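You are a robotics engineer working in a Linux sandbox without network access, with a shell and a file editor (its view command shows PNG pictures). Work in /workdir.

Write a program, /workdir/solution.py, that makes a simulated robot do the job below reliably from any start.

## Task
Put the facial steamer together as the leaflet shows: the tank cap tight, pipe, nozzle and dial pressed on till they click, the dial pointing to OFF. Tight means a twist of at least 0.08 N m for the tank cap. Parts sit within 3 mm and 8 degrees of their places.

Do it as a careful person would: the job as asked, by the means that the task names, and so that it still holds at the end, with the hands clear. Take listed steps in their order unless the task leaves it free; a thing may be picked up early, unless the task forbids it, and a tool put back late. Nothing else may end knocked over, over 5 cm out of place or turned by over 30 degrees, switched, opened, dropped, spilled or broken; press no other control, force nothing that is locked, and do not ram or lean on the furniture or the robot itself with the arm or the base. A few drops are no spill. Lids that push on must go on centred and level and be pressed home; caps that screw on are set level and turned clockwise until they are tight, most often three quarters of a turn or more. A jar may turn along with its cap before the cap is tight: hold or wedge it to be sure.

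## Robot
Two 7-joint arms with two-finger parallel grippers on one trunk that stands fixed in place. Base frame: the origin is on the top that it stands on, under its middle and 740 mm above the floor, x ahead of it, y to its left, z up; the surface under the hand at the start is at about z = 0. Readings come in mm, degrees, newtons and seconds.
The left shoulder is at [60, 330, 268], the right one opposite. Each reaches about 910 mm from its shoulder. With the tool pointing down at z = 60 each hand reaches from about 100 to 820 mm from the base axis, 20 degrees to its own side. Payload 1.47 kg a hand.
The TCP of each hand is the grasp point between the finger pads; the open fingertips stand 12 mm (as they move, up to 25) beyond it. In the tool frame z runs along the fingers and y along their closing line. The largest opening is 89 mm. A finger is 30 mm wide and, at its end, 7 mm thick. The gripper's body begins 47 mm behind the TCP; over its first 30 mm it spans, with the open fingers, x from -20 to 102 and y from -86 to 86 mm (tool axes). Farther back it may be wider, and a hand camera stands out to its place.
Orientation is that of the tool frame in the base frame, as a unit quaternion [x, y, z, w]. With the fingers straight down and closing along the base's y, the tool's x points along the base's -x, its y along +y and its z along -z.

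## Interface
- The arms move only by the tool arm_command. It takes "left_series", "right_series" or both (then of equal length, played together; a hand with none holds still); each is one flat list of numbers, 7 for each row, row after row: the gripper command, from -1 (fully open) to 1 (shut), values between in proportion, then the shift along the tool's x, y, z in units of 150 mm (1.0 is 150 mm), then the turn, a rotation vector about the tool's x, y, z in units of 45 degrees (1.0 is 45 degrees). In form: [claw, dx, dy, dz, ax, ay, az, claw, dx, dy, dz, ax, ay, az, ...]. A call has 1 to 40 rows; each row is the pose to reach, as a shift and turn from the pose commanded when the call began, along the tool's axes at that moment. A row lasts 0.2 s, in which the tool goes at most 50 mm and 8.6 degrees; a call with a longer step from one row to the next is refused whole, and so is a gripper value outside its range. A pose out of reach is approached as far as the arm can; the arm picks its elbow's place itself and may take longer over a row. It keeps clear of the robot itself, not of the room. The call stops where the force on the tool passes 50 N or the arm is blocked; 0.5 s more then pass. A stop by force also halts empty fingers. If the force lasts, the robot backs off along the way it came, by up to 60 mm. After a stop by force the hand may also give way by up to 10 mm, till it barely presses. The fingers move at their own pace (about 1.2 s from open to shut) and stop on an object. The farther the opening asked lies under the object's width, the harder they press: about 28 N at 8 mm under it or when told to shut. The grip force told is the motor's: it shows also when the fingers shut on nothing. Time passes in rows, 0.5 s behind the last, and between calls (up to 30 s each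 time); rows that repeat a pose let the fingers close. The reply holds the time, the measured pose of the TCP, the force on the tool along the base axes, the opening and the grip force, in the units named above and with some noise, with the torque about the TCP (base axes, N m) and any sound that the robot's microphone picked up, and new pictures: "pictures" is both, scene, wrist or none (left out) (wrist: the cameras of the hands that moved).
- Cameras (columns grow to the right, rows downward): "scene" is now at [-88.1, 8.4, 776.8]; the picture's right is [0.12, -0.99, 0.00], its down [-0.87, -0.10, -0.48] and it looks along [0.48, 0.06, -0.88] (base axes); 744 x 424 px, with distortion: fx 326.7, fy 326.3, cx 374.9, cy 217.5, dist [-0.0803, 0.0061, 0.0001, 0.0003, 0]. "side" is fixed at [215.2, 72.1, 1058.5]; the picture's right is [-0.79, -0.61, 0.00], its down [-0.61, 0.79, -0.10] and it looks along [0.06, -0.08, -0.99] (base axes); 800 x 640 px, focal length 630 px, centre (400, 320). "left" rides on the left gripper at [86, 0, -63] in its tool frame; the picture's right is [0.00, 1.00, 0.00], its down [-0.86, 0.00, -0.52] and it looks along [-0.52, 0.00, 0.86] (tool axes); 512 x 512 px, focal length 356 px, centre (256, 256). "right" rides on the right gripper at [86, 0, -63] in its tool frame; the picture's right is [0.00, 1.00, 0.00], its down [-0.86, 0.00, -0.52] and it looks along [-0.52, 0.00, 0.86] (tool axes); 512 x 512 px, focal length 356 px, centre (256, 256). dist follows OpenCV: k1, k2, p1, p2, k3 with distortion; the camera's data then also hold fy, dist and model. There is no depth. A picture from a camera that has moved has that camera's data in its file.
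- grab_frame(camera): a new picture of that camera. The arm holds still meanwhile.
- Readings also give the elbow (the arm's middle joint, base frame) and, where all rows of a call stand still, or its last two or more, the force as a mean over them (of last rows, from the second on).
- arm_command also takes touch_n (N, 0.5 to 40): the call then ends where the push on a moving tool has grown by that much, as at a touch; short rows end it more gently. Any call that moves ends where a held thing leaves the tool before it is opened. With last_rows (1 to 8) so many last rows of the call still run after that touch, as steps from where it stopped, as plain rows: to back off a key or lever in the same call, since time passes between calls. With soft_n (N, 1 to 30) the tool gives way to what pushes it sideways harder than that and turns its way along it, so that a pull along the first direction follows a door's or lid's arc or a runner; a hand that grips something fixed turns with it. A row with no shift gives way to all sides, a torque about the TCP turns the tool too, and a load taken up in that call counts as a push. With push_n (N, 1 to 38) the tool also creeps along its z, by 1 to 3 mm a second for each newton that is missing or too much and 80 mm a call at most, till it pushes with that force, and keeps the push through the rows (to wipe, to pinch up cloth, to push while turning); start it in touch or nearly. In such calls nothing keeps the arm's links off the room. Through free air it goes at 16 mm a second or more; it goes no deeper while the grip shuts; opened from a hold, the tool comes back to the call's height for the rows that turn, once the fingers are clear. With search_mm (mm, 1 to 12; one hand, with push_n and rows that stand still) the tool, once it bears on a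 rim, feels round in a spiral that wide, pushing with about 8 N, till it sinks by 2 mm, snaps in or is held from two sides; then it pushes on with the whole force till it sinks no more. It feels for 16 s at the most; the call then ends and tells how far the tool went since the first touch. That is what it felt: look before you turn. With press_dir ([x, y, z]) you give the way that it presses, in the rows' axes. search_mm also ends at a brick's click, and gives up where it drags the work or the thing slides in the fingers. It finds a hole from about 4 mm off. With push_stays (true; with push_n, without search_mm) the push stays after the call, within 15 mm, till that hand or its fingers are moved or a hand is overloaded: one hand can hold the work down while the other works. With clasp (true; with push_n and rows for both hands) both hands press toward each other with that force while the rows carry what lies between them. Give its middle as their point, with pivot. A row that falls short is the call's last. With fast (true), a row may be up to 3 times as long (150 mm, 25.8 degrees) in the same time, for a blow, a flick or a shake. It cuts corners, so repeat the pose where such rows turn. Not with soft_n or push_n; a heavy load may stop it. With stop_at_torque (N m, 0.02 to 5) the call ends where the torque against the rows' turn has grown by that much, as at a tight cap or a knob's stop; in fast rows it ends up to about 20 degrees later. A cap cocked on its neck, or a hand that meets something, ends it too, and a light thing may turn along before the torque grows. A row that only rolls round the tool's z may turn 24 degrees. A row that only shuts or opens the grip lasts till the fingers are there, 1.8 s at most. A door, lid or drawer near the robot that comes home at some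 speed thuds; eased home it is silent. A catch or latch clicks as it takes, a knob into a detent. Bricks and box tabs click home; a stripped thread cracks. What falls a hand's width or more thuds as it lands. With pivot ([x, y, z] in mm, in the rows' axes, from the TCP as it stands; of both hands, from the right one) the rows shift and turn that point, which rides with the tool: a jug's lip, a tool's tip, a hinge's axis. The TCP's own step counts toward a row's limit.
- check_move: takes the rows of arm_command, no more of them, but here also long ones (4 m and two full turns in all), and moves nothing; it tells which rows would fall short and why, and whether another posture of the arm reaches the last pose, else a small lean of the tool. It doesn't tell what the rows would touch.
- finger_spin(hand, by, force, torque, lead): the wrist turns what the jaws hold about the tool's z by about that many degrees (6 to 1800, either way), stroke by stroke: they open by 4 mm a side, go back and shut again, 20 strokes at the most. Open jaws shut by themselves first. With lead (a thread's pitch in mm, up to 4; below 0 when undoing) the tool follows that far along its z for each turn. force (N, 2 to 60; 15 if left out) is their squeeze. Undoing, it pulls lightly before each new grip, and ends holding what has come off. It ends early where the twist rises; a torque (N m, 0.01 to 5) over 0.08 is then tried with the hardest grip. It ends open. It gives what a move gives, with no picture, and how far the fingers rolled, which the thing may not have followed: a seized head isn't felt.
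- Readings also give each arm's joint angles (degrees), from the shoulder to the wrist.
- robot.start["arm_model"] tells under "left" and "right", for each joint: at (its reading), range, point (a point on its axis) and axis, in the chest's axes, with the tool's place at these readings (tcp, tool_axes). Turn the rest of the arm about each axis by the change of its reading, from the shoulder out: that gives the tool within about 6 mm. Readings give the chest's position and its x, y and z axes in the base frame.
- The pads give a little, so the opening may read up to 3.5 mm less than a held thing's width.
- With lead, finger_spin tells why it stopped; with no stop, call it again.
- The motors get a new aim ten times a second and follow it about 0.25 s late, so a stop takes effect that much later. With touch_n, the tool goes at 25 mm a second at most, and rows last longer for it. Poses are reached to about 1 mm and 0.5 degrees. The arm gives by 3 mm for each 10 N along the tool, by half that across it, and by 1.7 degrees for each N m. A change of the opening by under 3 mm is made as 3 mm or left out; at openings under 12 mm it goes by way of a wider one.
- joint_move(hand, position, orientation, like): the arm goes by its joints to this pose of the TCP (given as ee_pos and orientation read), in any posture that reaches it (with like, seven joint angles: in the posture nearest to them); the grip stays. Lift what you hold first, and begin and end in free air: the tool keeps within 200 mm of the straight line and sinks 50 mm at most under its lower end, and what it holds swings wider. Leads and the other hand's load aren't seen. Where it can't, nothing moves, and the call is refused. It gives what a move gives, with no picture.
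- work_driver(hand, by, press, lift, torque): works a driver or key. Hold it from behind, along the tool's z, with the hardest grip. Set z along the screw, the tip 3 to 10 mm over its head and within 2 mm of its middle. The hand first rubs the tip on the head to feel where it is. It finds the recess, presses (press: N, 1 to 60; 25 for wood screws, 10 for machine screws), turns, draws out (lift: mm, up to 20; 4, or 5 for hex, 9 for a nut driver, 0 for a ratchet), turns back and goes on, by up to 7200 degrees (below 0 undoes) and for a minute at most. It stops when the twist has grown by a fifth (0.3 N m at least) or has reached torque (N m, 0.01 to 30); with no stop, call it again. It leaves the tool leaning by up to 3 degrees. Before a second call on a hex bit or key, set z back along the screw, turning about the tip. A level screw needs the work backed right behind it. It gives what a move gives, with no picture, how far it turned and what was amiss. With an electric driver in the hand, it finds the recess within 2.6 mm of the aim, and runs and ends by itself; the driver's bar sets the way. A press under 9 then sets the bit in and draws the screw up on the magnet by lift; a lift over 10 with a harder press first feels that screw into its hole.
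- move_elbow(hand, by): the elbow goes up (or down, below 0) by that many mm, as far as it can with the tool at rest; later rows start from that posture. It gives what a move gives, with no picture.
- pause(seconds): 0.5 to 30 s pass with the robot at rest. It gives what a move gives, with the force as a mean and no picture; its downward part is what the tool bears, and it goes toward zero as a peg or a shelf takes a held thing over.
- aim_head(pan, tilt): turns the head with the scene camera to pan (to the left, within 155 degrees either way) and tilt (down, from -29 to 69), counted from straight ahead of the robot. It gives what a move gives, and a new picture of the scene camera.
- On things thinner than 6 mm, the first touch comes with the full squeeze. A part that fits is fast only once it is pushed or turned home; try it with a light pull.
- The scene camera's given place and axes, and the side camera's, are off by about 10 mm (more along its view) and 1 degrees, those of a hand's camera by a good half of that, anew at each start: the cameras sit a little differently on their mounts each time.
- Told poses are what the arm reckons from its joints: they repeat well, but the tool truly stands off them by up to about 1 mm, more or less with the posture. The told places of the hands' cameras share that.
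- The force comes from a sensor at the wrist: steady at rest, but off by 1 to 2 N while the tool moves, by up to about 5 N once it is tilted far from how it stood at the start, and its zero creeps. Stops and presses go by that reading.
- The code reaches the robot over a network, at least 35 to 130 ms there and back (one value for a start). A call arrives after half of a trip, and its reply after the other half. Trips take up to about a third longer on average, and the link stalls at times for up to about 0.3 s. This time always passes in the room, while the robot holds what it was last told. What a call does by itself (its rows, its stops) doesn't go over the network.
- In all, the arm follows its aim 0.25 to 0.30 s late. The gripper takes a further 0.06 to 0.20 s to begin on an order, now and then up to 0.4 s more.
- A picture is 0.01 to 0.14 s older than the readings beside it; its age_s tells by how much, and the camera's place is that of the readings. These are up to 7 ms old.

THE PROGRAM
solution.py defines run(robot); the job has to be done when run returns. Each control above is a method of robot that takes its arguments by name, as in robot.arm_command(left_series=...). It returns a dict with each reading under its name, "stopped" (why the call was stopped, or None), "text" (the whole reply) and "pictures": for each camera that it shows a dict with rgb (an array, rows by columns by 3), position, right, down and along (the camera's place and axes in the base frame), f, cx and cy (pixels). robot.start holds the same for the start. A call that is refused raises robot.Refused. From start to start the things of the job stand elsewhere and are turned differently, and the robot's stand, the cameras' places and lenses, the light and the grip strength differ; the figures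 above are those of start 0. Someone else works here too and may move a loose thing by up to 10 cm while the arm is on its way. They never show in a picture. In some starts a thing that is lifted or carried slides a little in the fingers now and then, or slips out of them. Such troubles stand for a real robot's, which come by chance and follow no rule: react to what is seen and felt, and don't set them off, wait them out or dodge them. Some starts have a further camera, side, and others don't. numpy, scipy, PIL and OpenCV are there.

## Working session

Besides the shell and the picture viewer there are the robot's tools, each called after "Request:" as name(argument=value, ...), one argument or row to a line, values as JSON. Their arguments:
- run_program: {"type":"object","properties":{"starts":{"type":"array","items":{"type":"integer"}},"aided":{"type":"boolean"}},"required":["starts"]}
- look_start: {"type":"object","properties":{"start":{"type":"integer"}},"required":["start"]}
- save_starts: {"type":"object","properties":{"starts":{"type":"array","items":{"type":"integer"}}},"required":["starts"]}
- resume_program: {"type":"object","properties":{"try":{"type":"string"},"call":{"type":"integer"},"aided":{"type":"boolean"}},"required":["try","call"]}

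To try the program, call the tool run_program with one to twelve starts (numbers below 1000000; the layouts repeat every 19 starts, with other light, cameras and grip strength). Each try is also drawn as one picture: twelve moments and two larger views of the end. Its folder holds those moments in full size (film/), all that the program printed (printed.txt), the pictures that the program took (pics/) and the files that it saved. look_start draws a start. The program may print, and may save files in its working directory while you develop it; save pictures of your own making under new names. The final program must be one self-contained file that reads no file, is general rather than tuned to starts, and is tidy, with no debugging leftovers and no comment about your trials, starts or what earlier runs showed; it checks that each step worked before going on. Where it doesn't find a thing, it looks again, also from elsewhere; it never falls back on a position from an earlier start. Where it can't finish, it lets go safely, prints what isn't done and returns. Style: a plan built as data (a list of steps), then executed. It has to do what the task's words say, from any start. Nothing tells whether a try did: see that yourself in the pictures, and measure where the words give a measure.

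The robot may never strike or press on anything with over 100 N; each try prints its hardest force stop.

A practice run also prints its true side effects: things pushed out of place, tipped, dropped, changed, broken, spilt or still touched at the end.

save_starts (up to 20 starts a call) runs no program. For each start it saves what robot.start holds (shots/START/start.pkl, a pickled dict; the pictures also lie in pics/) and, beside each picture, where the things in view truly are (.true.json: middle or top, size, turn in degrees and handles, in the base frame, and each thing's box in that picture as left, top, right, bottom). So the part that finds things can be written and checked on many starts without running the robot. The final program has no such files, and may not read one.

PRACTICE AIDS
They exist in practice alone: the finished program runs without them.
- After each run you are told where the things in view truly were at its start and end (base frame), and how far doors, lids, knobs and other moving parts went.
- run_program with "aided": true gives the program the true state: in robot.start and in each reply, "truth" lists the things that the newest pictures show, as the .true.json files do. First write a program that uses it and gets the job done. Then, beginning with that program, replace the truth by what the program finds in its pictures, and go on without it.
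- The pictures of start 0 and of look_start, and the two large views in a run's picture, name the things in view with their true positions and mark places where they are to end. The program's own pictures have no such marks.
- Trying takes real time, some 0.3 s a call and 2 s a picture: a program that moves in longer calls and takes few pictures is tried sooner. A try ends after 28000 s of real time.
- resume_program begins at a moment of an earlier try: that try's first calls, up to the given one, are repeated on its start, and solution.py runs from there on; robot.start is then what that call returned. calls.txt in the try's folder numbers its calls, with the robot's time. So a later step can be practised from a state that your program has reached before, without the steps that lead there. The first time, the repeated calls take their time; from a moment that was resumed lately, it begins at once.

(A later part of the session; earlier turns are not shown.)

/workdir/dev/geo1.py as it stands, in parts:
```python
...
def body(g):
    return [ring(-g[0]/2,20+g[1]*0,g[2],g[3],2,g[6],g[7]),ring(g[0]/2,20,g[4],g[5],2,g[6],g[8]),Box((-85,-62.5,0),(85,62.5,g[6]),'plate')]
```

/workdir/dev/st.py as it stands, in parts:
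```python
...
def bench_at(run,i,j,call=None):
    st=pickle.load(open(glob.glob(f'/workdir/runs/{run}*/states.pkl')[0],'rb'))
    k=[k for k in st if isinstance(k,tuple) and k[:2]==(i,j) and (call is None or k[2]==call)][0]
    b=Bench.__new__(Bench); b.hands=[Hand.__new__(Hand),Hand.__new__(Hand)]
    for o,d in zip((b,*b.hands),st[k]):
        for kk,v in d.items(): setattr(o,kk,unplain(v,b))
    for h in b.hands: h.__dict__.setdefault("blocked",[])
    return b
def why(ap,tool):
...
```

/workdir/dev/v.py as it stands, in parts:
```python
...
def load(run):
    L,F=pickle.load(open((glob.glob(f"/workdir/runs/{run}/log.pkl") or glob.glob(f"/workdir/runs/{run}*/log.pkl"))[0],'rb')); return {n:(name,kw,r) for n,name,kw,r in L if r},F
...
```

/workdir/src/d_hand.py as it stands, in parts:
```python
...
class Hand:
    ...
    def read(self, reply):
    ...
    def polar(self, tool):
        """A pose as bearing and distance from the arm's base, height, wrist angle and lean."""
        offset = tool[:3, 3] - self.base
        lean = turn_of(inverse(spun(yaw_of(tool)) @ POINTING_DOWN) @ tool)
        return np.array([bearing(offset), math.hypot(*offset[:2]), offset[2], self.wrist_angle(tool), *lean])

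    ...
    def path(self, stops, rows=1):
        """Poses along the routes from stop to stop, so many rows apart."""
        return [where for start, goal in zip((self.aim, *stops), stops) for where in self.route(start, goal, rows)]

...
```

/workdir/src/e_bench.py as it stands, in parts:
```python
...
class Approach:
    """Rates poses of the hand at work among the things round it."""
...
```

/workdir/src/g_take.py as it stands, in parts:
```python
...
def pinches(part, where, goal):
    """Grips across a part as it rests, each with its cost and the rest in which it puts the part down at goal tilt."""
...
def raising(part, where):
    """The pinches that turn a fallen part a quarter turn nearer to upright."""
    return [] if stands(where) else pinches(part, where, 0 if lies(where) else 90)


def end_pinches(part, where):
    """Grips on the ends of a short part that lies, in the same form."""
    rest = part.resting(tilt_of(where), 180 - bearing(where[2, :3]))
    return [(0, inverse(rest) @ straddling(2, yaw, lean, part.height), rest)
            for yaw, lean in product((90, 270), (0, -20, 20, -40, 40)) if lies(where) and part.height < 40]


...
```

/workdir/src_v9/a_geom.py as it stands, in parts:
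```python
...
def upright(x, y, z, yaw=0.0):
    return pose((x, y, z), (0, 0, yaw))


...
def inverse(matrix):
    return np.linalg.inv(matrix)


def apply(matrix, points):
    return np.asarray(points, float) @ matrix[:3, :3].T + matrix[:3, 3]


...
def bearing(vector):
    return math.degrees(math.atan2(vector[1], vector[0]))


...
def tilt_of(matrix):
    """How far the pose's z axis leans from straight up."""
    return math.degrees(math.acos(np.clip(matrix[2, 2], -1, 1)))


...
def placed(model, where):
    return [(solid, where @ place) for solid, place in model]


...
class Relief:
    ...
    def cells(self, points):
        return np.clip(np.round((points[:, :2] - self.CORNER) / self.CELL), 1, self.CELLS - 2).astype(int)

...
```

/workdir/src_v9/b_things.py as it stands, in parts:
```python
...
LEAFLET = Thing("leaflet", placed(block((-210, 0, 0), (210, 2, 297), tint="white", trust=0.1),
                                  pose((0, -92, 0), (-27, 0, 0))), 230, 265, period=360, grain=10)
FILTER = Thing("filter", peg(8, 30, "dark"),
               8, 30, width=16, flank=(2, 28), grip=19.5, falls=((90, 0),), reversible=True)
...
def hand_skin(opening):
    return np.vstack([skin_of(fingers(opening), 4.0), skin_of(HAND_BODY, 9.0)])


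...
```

```bash
cd /workdir && cat src/b_things.py
```

```text
# ----------------------------------------------------------------------------
# The things of the job. Each has its origin under its middle, on its own axis.
# ----------------------------------------------------------------------------

@dataclass(frozen=True, eq=False)
class Thing:
    name: str
    model: list
    radius: float           # of the circle round its footprint
    height: float
    period: float = 0.0     # the turn after which it looks the same; 0 for a round thing
    grain: float = 1.5      # how finely a picture has to be scanned for it
    width: float = 0.0      # between the fingers
    flank: tuple = ()       # the heights between which it is that wide
    grip: float = 0.0       # the height of the fingertips on it when it is set on
    yaws: tuple = tuple(range(0, 360, 15))  # of the hand on it
    hollow: float = 0.0     # the opening with which the fingertips press on its top
    falls: tuple = ((90, 0), (180, 0))      # tilt and roll of the ways it can rest after a fall, on its side first
    reversible: bool = False                # whether its ends are alike
    clarity: float = 1.0                    # how plain its edges are; less for a thing that can be seen through

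    @cached_property
    def skin(self):
        return skin_of(self.model, 3.0)

    @property
    def tints(self):
        return {solid.tint for solid, _ in self.model}

    @property
    def middle(self):
        return UP * self.height / 2

    def top(self, where):
        return apply(where, self.skin)[:, 2].max()

    def upended(self, where):
        return where @ pose(2 * self.middle, (180, 0, 0))

    def lookalikes(self, where):
        """The poses that may be taken for this one: end for end, and with either end propped up on something."""
        middle, across = apply(where, self.middle), heading(bearing(where[:, 2]) + 90)
        poses = [where] if self.reversible else [where, self.upended(where)]
        return poses + [pose(middle + 4 * UP, across * angle) @ pose(-middle) @ level
                        for level in poses if lies(level) for angle in (-15, 15)]

    def resting(self, tilt=0.0, roll=0.0):
        """Its pose on a floor at height zero, with its middle over the origin."""
        rest = tipped(tilt) @ pose(-self.middle, (0, 0, roll))
        return raised(rest, -apply(rest, self.skin)[:, 2].min())


def ring(outer, inner, low, high, tint, at, bevel=2.0):
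    return turned([(outer, low), (outer, high), (inner + bevel, high), (inner, high - bevel), (inner, low)],
                  tint, pose(at))


def peg(radius, height, tint):
    return turned([(0, 0), (radius - 1, 0), (radius, 1), (radius, height - 1), (radius - 1, height), (0, height)], tint)


TRAY_FLOOR = 4.0
DECK = 45.0
WELL, SOCKET, SHAFT = (-42, 22, 0), (44, 22, 0), (0, -37, 0)

TRAY = Thing("tray", block((-119, -89, 2), (119, 89, 13), tint="grey", trust=0.2), 150, 14, period=180, grain=8)
TRAY_SOLIDS = block((-120, -90, 0), (120, 90, TRAY_FLOOR)) + [wall for side in (-1, 1) for wall in (
    block((-120, side * 85, 0), (120, side * 90, 14)) + block((side * 115, -90, 0), (side * 120, 90, 14)))]
BODY = Thing("body",
             block((-85, -62.5, 0), (85, 62.5, DECK), tint="white", trust=0.1)
             + ring(31.5, 26.4, DECK, 63, "pink", WELL)
             + ring(11.5, 8.3, DECK, 53, "dark", WELL, bevel=1.5)
             + ring(21, 15.3, DECK, 62, "pink", SOCKET)
             + turned([(3, DECK), (3, 56), (0, 56)], "white", pose(SHAFT), trust=0.3),
             106, 63, period=360, grain=3)
LEAFLET = Thing("leaflet", placed(block((-210, 0, 0), (210, 2, 297), tint="white", trust=0.1),
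                                  pose((0, -92, 0), (-27, 0, 0))), 230, 265, period=360, grain=10)
FILTER = Thing("filter", peg(8, 30, "dark"),
               8, 30, width=16, flank=(2, 28), grip=19.5, falls=((90, 0),), reversible=True)
TANK = Thing("tank",
             turned([(12, 0), (26, 0), (26, 76), (14, 85), (14, 96.8), (13, 98), (0, 98)], "blue"),
             26, 98, grain=2, width=52, flank=(5, 72), grip=50, falls=((90, 0),), clarity=0.85)
CAP = Thing("cap",
            turned([(0, 14), (14.5, 14), (14.5, 0), (18, 0), (18, 16), (17, 17), (0, 17)], "white"),
            18, 17, width=36, flank=(1, 16), grip=5.5)
PIPE = Thing("pipe",
             turned([(10, 0), (15, 0), (15, 99), (14, 100), (11.5, 100), (10, 98.5), (10, 0)], "white")
             + turned([(15, 82), (20, 82), (20, 86), (15, 86)], "pink"),
             20, 100, grain=2, width=30, flank=(5, 78), grip=87, hollow=14, falls=((86.5, 0), (180, 0)))
BASKET = Thing("basket",
               turned([(0, 0), (8.8, 0), (9.8, 1), (9.8, 18.2), (14.5, 18.2), (14.5, 28), (7.6, 28), (6, 26.4), (6, 3),
                       (0, 3)], "green"),
               14.5, 28, width=29, flank=(18, 28), grip=19.5, falls=((75, 0), (180, 0)))
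WICK = Thing("wick", peg(5.8, 37, "yellow"),
             6, 37, width=12, flank=(2, 35), grip=26.5, falls=((90, 0),), reversible=True)
NOZZLE = Thing("nozzle",
               turned([(15.3, 0), (20, 0), (20, 50.3), (18.5, 56.5), (14.1, 62), (7.5, 65.5), (0, 66.5)], "pink",
                      smooth=True)
               + turned([(10.9, 0), (14.6, 34.8), (0, 34.8)], "pink", pose((0, 0, 47.5), (68, 0, 0))),
               20, 66, period=360, grain=2, width=40, flank=(2, 50), grip=25, yaws=(90, 270),
               falls=((90, 10), (90, 170)))
DIAL = Thing("dial",
             turned([(0, 11), (3.3, 11), (3.3, 0), (12, 0), (12, 16), (11, 17), (0, 17)], "pink"),
             12, 17, width=24, flank=(1, 16), grip=3, yaws=tuple(np.arange(0, 360, 7.5)))
PARTS = [TANK, NOZZLE, PIPE, BASKET, DIAL, WICK, FILTER, CAP]  # the most telling looks first


LEANS = (0, -8, 8, -15, 15, -22, 22, -30, 30, -38, 38, -46, 46, -54, 54)
STROKE = 125.0  # the wrist's angle at either end of a stroke on the cap


@dataclass(frozen=True)
class Seat:
    """Where a part belongs on the body."""
    spot: tuple
    foot: float             # the height of its underside when it is home
    mouth: float            # the height at which it begins to enter
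    onto: tuple = ()        # the parts that it goes on, in or over
    push: float = 8.0       # the push with which it is set on
    clicks: bool = False
    aimed: bool = False     # whether it has to point the way that the body does
    leans: tuple = LEANS    # those that the hand may have when it sets the part on
    wrist: float = 0.0      # the angle that the wrist had best have then

    def pose(self, foot=None):
        return upright(*self.spot[:2], self.foot if foot is None else foot)


SEATS = {
    FILTER: Seat(WELL, 45, 53, push=14),
    TANK: Seat(WELL, 45, 63, (FILTER,)),
    CAP: Seat(WELL, 130, 143, (TANK,), leans=(0,), wrist=STROKE),
    PIPE: Seat(SOCKET, 45, 62, clicks=True),
    BASKET: Seat(SOCKET, 127, 145, (PIPE,)),
    WICK: Seat(SOCKET, 130, 155, (PIPE, BASKET)),
    NOZZLE: Seat(SOCKET, 131, 145, (PIPE, BASKET, WICK), push=14, clicks=True, aimed=True),
    DIAL: Seat(SHAFT, 45, 54, clicks=True, aimed=True),
}


# ----------------------------------------------------------------------------
# The gripper, in the tool frame, and its poses on a part, in the part's frame.
# A hand that leans by more than zero has its camera on the upper side.
# ----------------------------------------------------------------------------

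FULL_OPENING = 88.8
FINGER_ROOM = 13.0          # how much wider than a part the fingers open to take it
TIGHT_ROOM = 4.0            # or to take it out of a corner
RELEASE = 9.0               # or to let it go
SQUEEZE = 10.0              # how much narrower than a part they are told to shut
PAD_HALF_WIDTH, PAD_LENGTH = 15.0, 30.0
HAND_BODY = (block((-27, -52, -44), (27, 52, -80))
             + block((-38, -54, -80), (38, 54, -200))
             + block((-56, -18, -82), (-38, 18, -118))
             + block((-50, -50, -200), (50, 50, -295))
             + block((70, -24, -56), (108, 24, -100))
             + block((38, -15, -95), (100, 15, -130)))


def fingertip(opening):
    """How far the fingertips stand beyond the TCP."""
    return float(np.interp(opening, (0, 12, 24, 36, 52, 70, 89), (24.4, 25.3, 25.2, 24.6, 22.7, 18.5, 12.3)))


def lowest_fingertip(tool, opening):
    """The height of the fingertips' lower end with the tool at this pose."""
    return apply(tool, [(side * PAD_HALF_WIDTH, 0, fingertip(opening)) for side in (-1, 1)])[:, 2].min()


def fingers(opening):
    tip, inner, half = fingertip(opening), opening / 2, PAD_HALF_WIDTH
    return [box for side in (-1, 1) for box in (
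        block((-half, side * inner, tip), (half, side * (inner + 7), tip - 12))
        + block((-half, side * inner, tip - 12), (half, side * (inner + 13), tip - 55))
        + block((-11, side * (inner + 5), tip - 30), (11, side * (inner + 30), tip - 55))
        + block((-11, side * inner, tip - 55), (11, side * (0.7 * inner + 54), tip - 100)))]


@cache
def hand_skin(opening):
    return np.vstack([skin_of(fingers(opening), 4.0), skin_of(HAND_BODY, 9.0)])


def touching(height, yaw, lean, opening, aside):
    """The lower end of the fingertips at this height, and this far to the side of the part's axis."""
    side = 1 if lean >= 0 else -1
    return (spun(yaw) @ pose((side * aside, 0, height)) @ tipped(180 + lean)
            @ pose((side * PAD_HALF_WIDTH, 0, -fingertip(opening))))


def straddling(height, yaw, lean, opening):
    """The pads on either side of the axis. The more the hand leans, the nearer the axis is to their corner."""
    aside = min(PAD_HALF_WIDTH, 3 / max(abs(math.tan(math.radians(lean))), 0.01))
    return touching(height, yaw, lean, opening, aside)


def gripping(part, yaw, lean):
    """The grip with which a part is set on."""
    return straddling(part.grip, yaw, lean, part.width)


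def pressing(part, yaw, lean):
    """The fingertips on the middle of a part's top."""
    return touching(part.height, yaw, lean, part.hollow, 1.5 if lean else PAD_HALF_WIDTH)


def fits(part, grip):
    """Whether no more of a part than its flank is in the hand's way."""
    skin = apply(inverse(grip), part.skin)
    return not any(box.contains(skin).any() for box, _ in fingers(part.width + 2) + HAND_BODY)


def purchase(part, grip):
    """The length of a part's flank that lies between the pads."""
    tip = fingertip(part.width)
    pads = Box((-PAD_HALF_WIDTH, -1, tip), (PAD_HALF_WIDTH, 1, tip - PAD_LENGTH))
    return int(pads.contains(apply(inverse(grip), UP * np.arange(*part.flank)[:, None])).sum())


def off_floor(grip, opening, rest, clearance):
    """The grip, drawn back so far that the fingertips clear the floor on which the part has this rest."""
    return inverse(rest) @ raised(rest @ grip, max(clearance - lowest_fingertip(rest @ grip, opening), 0))
```

```bash
cd /workdir && cat dev/st.py; python - <<'EOF'
import pickle
for r in ('060_start237','060_start233'):
    st=pickle.load(open(f'/workdir/runs/{r}/states.pkl','rb')); print(r,[k for k in st if isinstance(k,tuple)])
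EOF
grep -n "TROUBLE\|Trying\|PICK\|INJ" runs/060_start233/printed.txt | cut -c1-200 | head -40
```

```text
# offline bench from a saved state
exec(open('/workdir/dev/v.py').read())
def unplain(v,b):
    k,x=v
    return {'thing':lambda:BY[x],'hand':lambda:b.hands[x=='right'],'array':lambda:np.array(x),'dict':lambda:{unplain(p,b):unplain(q,b) for p,q in x},'list':lambda:[unplain(p,b) for p in x],'set':lambda:{unplain(p,b) for p in x},'raw':lambda:x,'box':lambda:Box(*x),'load':lambda:Load(*[unplain(p,b) for p in x])}[k]()
def bench_at(run,i,j,call=None):
    st=pickle.load(open(glob.glob(f'/workdir/runs/{run}*/states.pkl')[0],'rb'))
    k=[k for k in st if isinstance(k,tuple) and k[:2]==(i,j) and (call is None or k[2]==call)][0]
    b=Bench.__new__(Bench); b.hands=[Hand.__new__(Hand),Hand.__new__(Hand)]
    for o,d in zip((b,*b.hands),st[k]):
        for kk,v in d.items(): setattr(o,kk,unplain(v,b))
    for h in b.hands: h.__dict__.setdefault("blocked",[])
    return b
def why(ap,tool):
    h=ap.hand; w,s=h.wrist_angle(tool),h.stretch(tool)
    if abs(w)>WRIST_LIMIT: return 'wrist'
    if not FOLDED<s<STRETCHED: return 's%.0f'%s
    r=ap.relief.room(apply(tool,ap.skin))
    if not r: return 'room'
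    l=ap.bench.leeway(tool)
    if l<=0: return 'l%.0f'%l
    return '%.0f/%.0f'%(ap.cost(tool),r)
060_start237 [(0, 0, 0), (1, 0, 27), (2, 0, 43), (3, 0, 113), (3, 0, 128), (6, 0, 241), (6, 0, 258), (6, 0, 272), (6, 1, 307), (7, 0, 317), (7, 0, 333), (7, 0, 367), (9, 0, 383)]
060_start233 [(0, 0, 0), (1, 0, 46), (2, 0, 62), (3, 0, 63), (3, 0, 79), (3, 0, 129), (6, 0, 160), (6, 0, 179), (6, 1, 212), (7, 0, 224), (7, 0, 240), (7, 1, 412), (8, 0, 420), (8, 0, 437), (8, 1, 565), (9, 0, 573), (9, 0, 591), (9, 1, 706), (9, 2, 712), (10, 0, 725), (10, 0, 743), (10, 1, 796), (10, 2, 803), (11, 0, 815), (12, 0, 820)]
135:   PICK filter left polar [ -5.6 236.1  48.8 -39.4  -0.    0.   -0. ] stretch 163 leeway 41 tilt 0->0 purchase 8 room 13.0 cpu 50
158:!! INJECT drop filter move at [267.8 114.6 124.9]
161:!! TROUBLE the filter left the fingers
162:Trying to put the filter in its seat: the filter left the fingers.
228:!! TROUBLE no hand can take the filter
229:Trying to put the filter in its seat: no hand can take the filter.
264:!! TROUBLE no hand can take the filter
265:Trying to put the filter in its seat: no hand can take the filter.
274:   PICK pipe right polar [ -1.5 262.4 115.9   1.5   0.    0.    0. ] stretch 209 leeway 60 tilt 0->0 purchase 0 room 13.0 cpu 64
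292:!! INJECT drop pipe move at [342.6 -98.7 125. ]
295:!! TROUBLE the pipe left the fingers
296:Trying to click the pipe into its socket: the pipe left the fingers.
329:   PICK pipe right polar [ 29.9 339.6 111.8  30.1  -0.    0.   -0. ] stretch 279 leeway 48 tilt 0->0 purchase 0 room 13.0 cpu 77
379:   PICK basket right polar [ 39.6 208.   48.4   5.4   0.    0.    0. ] stretch 135 leeway 96 tilt 0->0 purchase 8 room 13.0 cpu 80
396:!! INJECT drop basket rise at [ 220.1 -197.1  173.7]
399:!! TROUBLE the basket left the fingers
400:Trying to put the basket in the pipe: the basket left the fingers.
448:   PICK basket right polar [ 64.4 245.2  27.5  55.6  -0.   60.    0. ] stretch 170 leeway 93 tilt 180->90 purchase 4 room 13.0 cpu 90
502:   PICK basket right polar [ 63.3 248.2  31.5 -62.3  -0.  -15.    0. ] stretch 209 leeway 75 tilt 73->0 purchase 10 room 13.0 cpu 94
567:   PICK basket right polar [ 63.2 248.   30.9 -62.7  -0.  -15.    0. ] stretch 209 leeway 76 tilt 74->0 purchase 10 room 13.0 cpu 103
621:   PICK basket right polar [ 68.1 262.3  44.2  12.6  -0.   -0.    0. ] stretch 188 leeway 33 tilt 0->0 purchase 8 room 13.0 cpu 106
665:   PICK wick right polar [ 32.2 271.5  55.8  12.8   0.    0.    0. ] stretch 199 leeway 66 tilt 0->0 purchase 8 room 13.0 cpu 108
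681:!! INJECT drop wick move at [299.6 -97.9 182.4]
684:!! TROUBLE the wick left the fingers
685:Trying to put the wick in the basket: the wick left the fingers.
732:   PICK wick right polar [ 29.9 266.   31.4  51.6   0.    0.    0. ] stretch 190 leeway 68 tilt 90->90 purchase 24 room 13.0 cpu 115
772:   PICK wick right polar [ 52.3 302.6  31.3 -82.3  -0.  -30.   -0. ] stretch 268 leeway 46 tilt 89->0 purchase 10 room 13.0 cpu 119
818:   PICK wick right polar [ 68.1 261.9  51.8  21.   -0.    0.    0. ] stretch 188 leeway 36 tilt 0->0 purchase 8 room 13.0 cpu 122
860:   PICK nozzle right polar [ 17.4 253.4  53.1  16.5  -0.   -0.   -0. ] stretch 180 leeway 50 tilt 0->0 purchase 24 room 13.0 cpu 123
875:!! INJECT drop nozzle move at [302.2 -37.4 198.4]
878:!! TROUBLE the nozzle left the fingers
879:Trying to click the nozzle onto the pipe: the nozzle left the fingers.
943:   PICK nozzle left polar [-82.3 441.4  39.7 110.4  -0.  -30.   -0. ] stretch 339 leeway 22 tilt 89->0 purchase 19 room 13.0 cpu 136
985:   PICK nozzle right polar [ 74.9 230.2  49.    4.4   0.   -0.   -0. ] stretch 157 leeway 20 tilt 0->0 purchase 24 room 13.0 cpu 139
1075:   PICK dial left polar [-19.  251.3  36.   41.6  -0.  -22.   -0. ] stretch 255 leeway 45 tilt 0->0 purchase 9 room 13.0 cpu 144
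1097:!! INJECT drop dial rise at [293.6 247.1 123.4]
1100:!! TROUBLE the dial left the fingers
1101:Trying to click the dial on: the dial left the fingers.
1158:   PICK dial left polar [-19.  247.4  36.4  58.1   0.  -22.    0. ] stretch 234 leeway 45 tilt 0->0 purchase 9 room 13.0 cpu 153
1254:TROUBLES
```

```bash
cd /workdir && sed -n 205,232p runs/060_start233/printed.txt | cut -c1-180; cat > /tmp/t50.py <<'EOF'
exec(open('/workdir/dev/st.py').read())
b=bench_at('060_start233',3,0,129)
np.set_printoptions(precision=1,suppress=True,linewidth=200)
print('body',b.body[:3,3],bearing(b.body[:,0]),'leaflet',b.leaflet[:3,3],bearing(b.leaflet[:,0]),'trays',[(t[:2,3],bearing(t[:,0])) for t in b.trays])
for p,w in b.loose.items(): print(p.name,apply(w,p.middle),tilt_of(w),bearing(w[:,2]))
part=FILTER; where=b.loose[part]
from collections import Counter
for h in b.hands:
    b.hand=h; print(h.side,h.calibrated,h.tool[:3,3])
    tilt=90
    ways = [(part.width, raising(part, where)), (part.width, pinches(part, where, tilt)),(part.height, end_pinches(part, where))]
    for room in (13,4):
      for g,grips in ways:
        ap=Approach(b,hand_skin(g+room),without=[part])
        print(room,g,Counter(why(ap,where@gr) for _,gr,_ in grips))
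EOF
python /tmp/t50.py
```

```text
107 pause {'seconds': 0.5}
108 pause {'seconds': 0.5}
109 pause {'seconds': 0.5}
110 pause {'seconds': 0.5}
111 pause {'seconds': 0.5}
112 pause {'seconds': 0.5}
113 pause {'seconds': 0.5}
115 t213 l set_on>take>rearrange>study>overlook>fly>move [373.5 125.2 159.2] yaw51 j7 -96 F[0.5 0.  0.4] T[0.0, 0.08, 0.01] w69.9  
116 t214 l set_on>take>rearrange>study>overlook>fly>move [373.4 125.5 159.4] yaw51 j7 -96 F[0.8 0.2 0.1] T[-0.03, 0.13, 0.01] w69.9  
117 t215 l set_on>take>rearrange>study>overlook>lower>feel [373.4 125.5 149.9] yaw51 j7 -96 F[0.9 0.1 0. ] T[-0.02, 0.14, 0.01] w69.9  
118 LOOK l set_on>take>rearrange>study>overlook>look [373.4 125.5 150.2]
120 t217 l set_on>take>rearrange>study>overlook>fly>rise>move [373.8 125.5 158.9] yaw51 j7 -96 F[0.5 0.3 0.2] T[-0.04, 0.08, 0.01] w69.9  
121 t219 l set_on>take>rearrange>study>overlook>fly>move [400.3 120.9 158.7] yaw-249 j7 -39 F[0.4 0.1 0.2] T[-0.02, 0.07, 0.01] w69.9  
122 t220 l set_on>take>rearrange>study>overlook>lower>feel [400.2 121.4 150. ] yaw-249 j7 -39 F[ 0.5 -0.2  0.3] T[0.02, 0.08, 0.01] w69.9  
123 LOOK l set_on>take>rearrange>study>overlook>look [400.2 121.4 150.3]
125 t222 l set_on>take>rearrange>study>overlook>fly>rise>move [400.1 121.5 159.3] yaw-249 j7 -39 F[0.3 0.3 0.3] T[-0.05, 0.04, 0.01] w69.9  
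126 t227 l set_on>take>rearrange>study>overlook>fly>move [374.4 192.8 203. ] yaw-92 j7 104 F[0.6 0.  0.1] T[0.0, 0.09, 0.0] w69.9  
127 t228 l set_on>take>rearrange>study>overlook>fly>move [369.  202.1 209.7] yaw-69 j7 124 F[ 0.8 -0.2  0.1] T[0.03, 0.13, 0.01] w69.9  
128 LOOK l set_on>take>rearrange>study>overlook>look [369.  202.  209.6]
      fit filter study>best_fit>fit_part 0.84/1.00 e73 at[375.8 144.2   7.7] moved[0.1 0.2 0.4] mid err[-0.4  0.5 -0.3] TILT90/90
      fit filter study>best_fit>fit_part 0.84/1.00 e73 at[375.8 144.2   7.6] moved[-0.5  0.1  0.2] mid err[-0.4  0.5 -0.3] TILT90/89
      fit filter study>best_fit>fit_part 0.85/1.00 e75 at[375.8 144.2   7.8] moved[-0.5  0.1 -7.4] mid err[-0.4  0.5 -0.3] TILT90/90
      fit filter study>best_fit>fit_part 0.84/1.00 e73 at[375.8 144.3   7.7] moved[-0.   0.  -0.1] mid err[-0.4  0.5 -0.3] TILT90/89
!! TROUBLE no hand can take the filter
Trying to put the filter in its seat: no hand can take the filter.
129 pause {'seconds': 3}
== step 3.0 set_on filter (call 129, cpu 61)
      truth [391.0, 146.0, 8.0] -81.0 90 [-3.0, 19.0]
body [246.4  72.9   0. ] -88.61619573976047 leaflet [526.3 -23.6   0. ] -86.967749793196 trays [(array([ 268.1, -271.5]), -75.8627358398172), (array([253. , 326.9]), 89.92570660083942)]
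nozzle [ 301.8 -254.3   37. ] 8.537736462515939e-07 0.0
pipe [ 322.3 -336.9   54. ] 0.0 0.0
basket [ 220.2 -197.5   18. ] 0.0 0.0
wick [ 289.1 -184.9   22.5] 0.0 0.0
tank [284.7 372.4  53. ] 0.0 0.0
dial [294.9 247.   12.5] 8.537736462515939e-07 0.0
cap [224.7 242.1  12.5] 0.0 0.0
filter [390.6 146.5   7.7] 89.95447860777536 8.6008925658943
left True [369.  202.  209.7]
13 16 Counter({'room': 20})
13 16 Counter({'room': 67, 'l-7': 2, 'l-13': 2, 'l-19': 2, 'l-25': 2, 'l-24': 1, 'l-30': 1, 'l-22': 1, 'l-28': 1, 'l-20': 1, 'l-31': 1, 'l-23': 1})
13 30 Counter({'room': 10})
4 16 Counter({'room': 20})
4 16 Counter({'room': 67, 'l-7': 2, 'l-13': 2, 'l-19': 2, 'l-25': 2, 'l-24': 1, 'l-30': 1, 'l-22': 1, 'l-28': 1, 'l-20': 1, 'l-31': 1, 'l-23': 1})
4 30 Counter({'room': 10})
right True [ 380.2 -345.6  295.4]
13 16 Counter({'room': 8, 's688': 3, 's709': 3, 's662': 3, 's691': 1, 's713': 1, 's665': 1})
13 16 Counter({'room': 59, 'l-93': 2, 'l-92': 2, 'l-89': 2, 'l-51': 2, 'l-87': 1, 'l-96': 1, 'l-88': 1, 'l-83': 1, 's649': 1, 's654': 1, 's660': 1, 's665': 1, 's675': 1, 's680': 1, 's686': 1, 's691': 1, 'l-50': 1, 'l-57': 1, 'l-63': 1})
13 30 Counter({'room': 8, 's647': 2})
4 16 Counter({'room': 8, 's688': 3, 's709': 3, 's662': 3, 's691': 1, 's713': 1, 's665': 1})
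4 16 Counter({'room': 59, 'l-93': 2, 'l-92': 2, 'l-89': 2, 'l-51': 2, 'l-87': 1, 'l-96': 1, 'l-88': 1, 'l-83': 1, 's649': 1, 's654': 1, 's660': 1, 's665': 1, 's675': 1, 's680': 1, 's686': 1, 's691': 1, 'l-50': 1, 'l-57': 1, 'l-63': 1})
4 30 Counter({'room': 8, 's647': 2})
```

```bash
cd /workdir && cat >> /tmp/t50.py <<'EOF'
print('----')
h=b.hands[0]; b.hand=h
ap=Approach(b,hand_skin(29),without=[part])
for own,gr,rest in raising(part,where)+pinches(part,where,90)[::6]:
    t=where@gr; P=apply(t,ap.skin); c=tuple(ap.relief.cells(P).T); H=ap.relief.widened[0][c]; bad=P[:,2]<=H+1
    print(h.polar(t), why(ap,t), bad.sum(), (P[bad][np.argmin(P[bad][:,2]-H[bad])], H[bad].max()) if bad.any() else '')
EOF
python /tmp/t50.py | sed -n '/----/,$p' | cut -c1-200
```

```text
----
[ -27.6  391.1   28.9 -143.8    0.    53.    -0. ] room 951 (array([561.4, 117.7,  93.1]), np.float32(264.624))
[ -27.6  391.1   28.9 -143.8    0.    53.    -0. ] room 951 (array([561.4, 117.7,  93.1]), np.float32(264.624))
[ -27.6  391.1   28.9 -143.8    0.    53.    -0. ] room 951 (array([561.4, 117.7,  93.1]), np.float32(264.624))
[ -27.2  394.4   28.9 -144.2    0.    53.    -0. ] room 1076 (array([539.9, 150.9,  55.2]), np.float32(264.624))
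[ -27.6  391.2   27.4 -143.8    0.    60.    -0. ] room 1118 (array([559.5, 126.5,  68.7]), np.float32(264.624))
[ -27.6  391.2   27.3 -143.8    0.    60.    -0. ] room 1118 (array([559.5, 126.5,  68.7]), np.float32(264.624))
[ -27.6  391.2   27.3 -143.8    0.    60.    -0. ] room 1118 (array([559.5, 126.5,  68.7]), np.float32(264.624))
[ -27.1  395.3   27.3 -144.3    0.    60.    -0. ] room 1297 (array([543.3, 151.4,  37.8]), np.float32(264.624))
[-27.9 388.2  31.2  36.5   0.  -30.    0. ] room 585 (array([547.4, 154. ,  63.8]), np.float32(264.624))
[-27.9 388.2  31.2  36.5   0.  -30.    0. ] room 585 (array([547.4, 154. ,  63.8]), np.float32(264.624))
[-27.9 388.2  31.2  36.5   0.  -30.    0. ] room 585 (array([547.4, 154. ,  63.8]), np.float32(264.624))
[-27.7 390.2  31.2  36.3   0.  -30.    0. ] room 601 (array([551.1, 146.5,  63.8]), np.float32(264.624))
[-27.8 389.5  31.1  36.4   0.  -37.    0. ] room 681 (array([553. , 146.8,  45.9]), np.float32(264.624))
[-27.8 389.5  31.1  36.4   0.  -37.    0. ] room 681 (array([553. , 146.8,  45.9]), np.float32(264.624))
[-27.8 389.5  31.1  36.4   0.  -37.    0. ] room 681 (array([553. , 146.8,  45.9]), np.float32(264.624))
[-27.5 391.6  31.1  36.1   0.  -37.    0. ] room 699 (array([555.7, 147.2,  45.9]), np.float32(264.624))
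[-27.6 390.5  30.3  36.2   0.  -45.    0. ] room 927 (array([553.7, 155. ,  24.7]), np.float32(264.624))
[-27.6 390.5  30.3  36.2   0.  -45.    0. ] room 927 (array([553.7, 155. ,  24.7]), np.float32(264.624))
[-27.6 390.5  30.3  36.2   0.  -45.    0. ] room 927 (array([553.7, 155. ,  24.7]), np.float32(264.624))
[-27.4 393.1  30.3  36.    0.  -45.    0. ] room 1001 (array([558.1, 147.6,  24.7]), np.float32(264.624))
[ -30.3  367.9   27.  -141.1    0.     0.    -0. ] l-7 0 
[ -30.1  369.5   30.  -141.3    0.   -15.    -0. ] room 4 (array([259.9, 142.9,  56.1]), np.float32(63.0))
[ -28.6  381.7   30.  -142.8    0.    15.    -0. ] room 1 (array([472.2, 140.6,  94.7]), np.float32(94.86854))
[ -28.6  381.6   31.1 -142.8    0.   -30.    -0. ] room 73 (array([272.4, 144.8,  25.6]), np.float32(63.0))
[ -30.   370.    30.9 -141.4   -0.   -37.    -0. ] room 131 (array([259.4, 142.8,  10.7]), np.float32(63.0))
[ -27.5  391.6   30.9 -143.9    0.    37.    -0. ] room 483 (array([523.1, 157.4,  91.5]), np.float32(264.624))
[ -28.4  383.9   28.9 -143.     0.    53.    -0. ] room 782 (array([559.4, 117.4,  98.3]), np.float32(264.624))
[-28.4 383.3  27.1  37.    0.   -0.    0. ] room 130 (array([507.4, 139.9,  83.1]), np.float32(165.24019))
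[-27.5 392.1  30.2  36.1   0.  -15.    0. ] room 252 (array([527.8, 151.1,  56.3]), np.float32(228.94972))
[-29.4 374.7  31.2  38.    0.  -30.    0. ] room 442 (array([531.8, 143.6,  63.8]), np.float32(264.624))
[-29.2 376.4  31.2  37.8   0.   30.    0. ] l-19 0 
[-30.7 364.9  31.1  39.3   0.   37.    0. ] room 1 (array([279.6, 138.8,  62.8]), np.float32(62.22598))
[-29.6 373.6  30.3  38.2   0.   45.    0. ] room 9 (array([287.2, 139.9,  48.7]), np.float32(63.0))
[-31.1 361.4  27.5  39.7   0.   60.    0. ] room 159 (array([268.8, 146.3,  20. ]), np.float32(63.0))
```

```bash
cd /workdir && cat > /tmp/t51.py <<'EOF'
exec(open('/workdir/dev/st.py').read())
import re,os
np.set_printoptions(precision=1,suppress=True,linewidth=200)
out=[]
for d in sorted(glob.glob('/workdir/runs/0[45]*_start*')):
    try: L,F=pickle.load(open(d+'/log.pkl','rb'))
    except Exception: continue
    f=[x for x in F if x[1]=='leaflet' and x[10]]
    if not f: continue
    x=max(f,key=lambda x:x[8]); t=x[10]; p=x[7]
    true=upright(t['centre'][0],t['centre'][1],0,t['yaw'])
    (board,w),=placed(LEAFLET.model,true); (_,w2),=placed(LEAFLET.model,p)
    c=apply(inverse(w),apply(w2,[(-210,0,0),(210,0,0),(-210,0,200),(210,0,200)]))
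    out.append((c[:,1].min(),c[:,1].max(),c[0,0]+210,x[8]))
out=np.array(out); print(len(out)); print(np.percentile(out,[0,5,25,50,75,95,100],axis=0))
EOF
python /tmp/t51.py
```

```text
58
[[-39.1 -32.6 -25.    0.6]
 [-15.8  -9.4 -17.5   0.7]
 [ -9.   -1.7  -6.5   0.8]
 [ -2.4   5.6   2.6   0.8]
 [  7.8  17.    7.1   0.8]
 [ 31.   41.7  20.7   0.9]
 [ 64.   69.4  31.3   0.9]]
```

```bash
cd /workdir && cat >> /tmp/t51.py <<'EOF'
for d in sorted(glob.glob('/workdir/runs/0[45]*_start*')):
    try: L,F=pickle.load(open(d+'/log.pkl','rb'))
    except Exception: continue
    f=[x for x in F if x[1]=='leaflet' and x[10]]
    if not f: continue
    x=max(f,key=lambda x:x[8]); t=x[10]; p=x[7]
    true=upright(t['centre'][0],t['centre'][1],0,t['yaw'])
    (board,w),=placed(LEAFLET.model,true); (_,w2),=placed(LEAFLET.model,p)
    c=apply(inverse(w),apply(w2,[(-210,0,0),(210,0,0)]))
    n=int(d.split('start')[-1])
    if np.abs(c[:,1]).max()>17: print(os.path.basename(d),n%19,c[:,1],'%.2f'%x[8],p[:2,3],'%.1f'%bearing(p[:,0]),t['centre'],t['yaw'],t.get('size'))
EOF
python /tmp/t51.py | tail -n +9
```

```text
041_start59 2 [21.6 22.5] 0.80 [631.  -21.4] -97.9 [608.0, -7.0, 133.0] -98.0 [420.0, 193.0, 265.0]
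041_start60 3 [64.  69.4] 0.75 [612.4  -1.5] -84.2 [540.0, -33.0, 133.0] -85.0 [420.0, 193.0, 265.0]
041_start61 4 [23.5 33. ] 0.82 [547.9 -30.7] -103.5 [522.0, -5.0, 133.0] -105.0 [420.0, 193.0, 265.0]
044_start66 9 [31.1 56.4] 0.72 [ 526.6 -290.4] -96.1 [481.0, -267.0, 133.0] -100.0 [420.0, 193.0, 265.0]
044_start68 11 [ 5.2 17.1] 0.71 [ 481.9 -283.2] -99.2 [470.0, -279.0, 133.0] -101.0 [420.0, 193.0, 265.0]
044_start72 15 [31.7 30.1] 0.72 [590.1   6.8] -105.2 [558.0, 21.0, 133.0] -105.0 [420.0, 193.0, 265.0]
044_start73 16 [ 5.9 23.1] 0.74 [546.   3.] -74.4 [531.0, -4.0, 133.0] -77.0 [420.0, 193.0, 265.0]
045_start76 0 [-32.6 -39.1] 0.85 [553.  -67.6] -78.0 [590.0, -49.0, 133.0] -77.0 [420.0, 193.0, 265.0]
045_start78 2 [41.9 26. ] 0.84 [644.6 -19.9] -100.4 [608.0, -7.0, 133.0] -98.0 [420.0, 193.0, 265.0]
045_start79 3 [31.6 39.1] 0.70 [578.7 -20.3] -83.9 [540.0, -33.0, 133.0] -85.0 [420.0, 193.0, 265.0]
049_start117 3 [25.8 33.3] 0.75 [573.3 -33.1] -83.9 [540.0, -33.0, 133.0] -85.0 [420.0, 193.0, 265.0]
049_start121 7 [-7.4 19.8] 0.71 [552.5 -37.1] -79.8 [545.0, -30.0, 133.0] -84.0 [420.0, 193.0, 265.0]
049_start139 6 [-14.8 -21. ] 0.81 [577.9 -39.9] -91.0 [598.0, -49.0, 133.0] -90.0 [420.0, 193.0, 265.0]
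052_start202 12 [18.  10.4] 0.78 [ 497.2 -191.9] -97.2 [481.0, -194.0, 133.0] -96.0 [420.0, 193.0, 265.0]
052_start208 18 [33.4 13.2] 0.65 [ 522.8 -225.7] -92.1 [497.0, -242.0, 133.0] -89.0 [420.0, 193.0, 265.0]
059_start214 5 [41.7 40.1] 0.72 [581.  -34.7] -84.2 [532.0, -8.0, 133.0] -84.0 [420.0, 193.0, 265.0]
059_start218 9 [ 4.5 21. ] 0.73 [ 494.5 -272.1] -97.5 [481.0, -267.0, 133.0] -100.0 [420.0, 193.0, 265.0]
```

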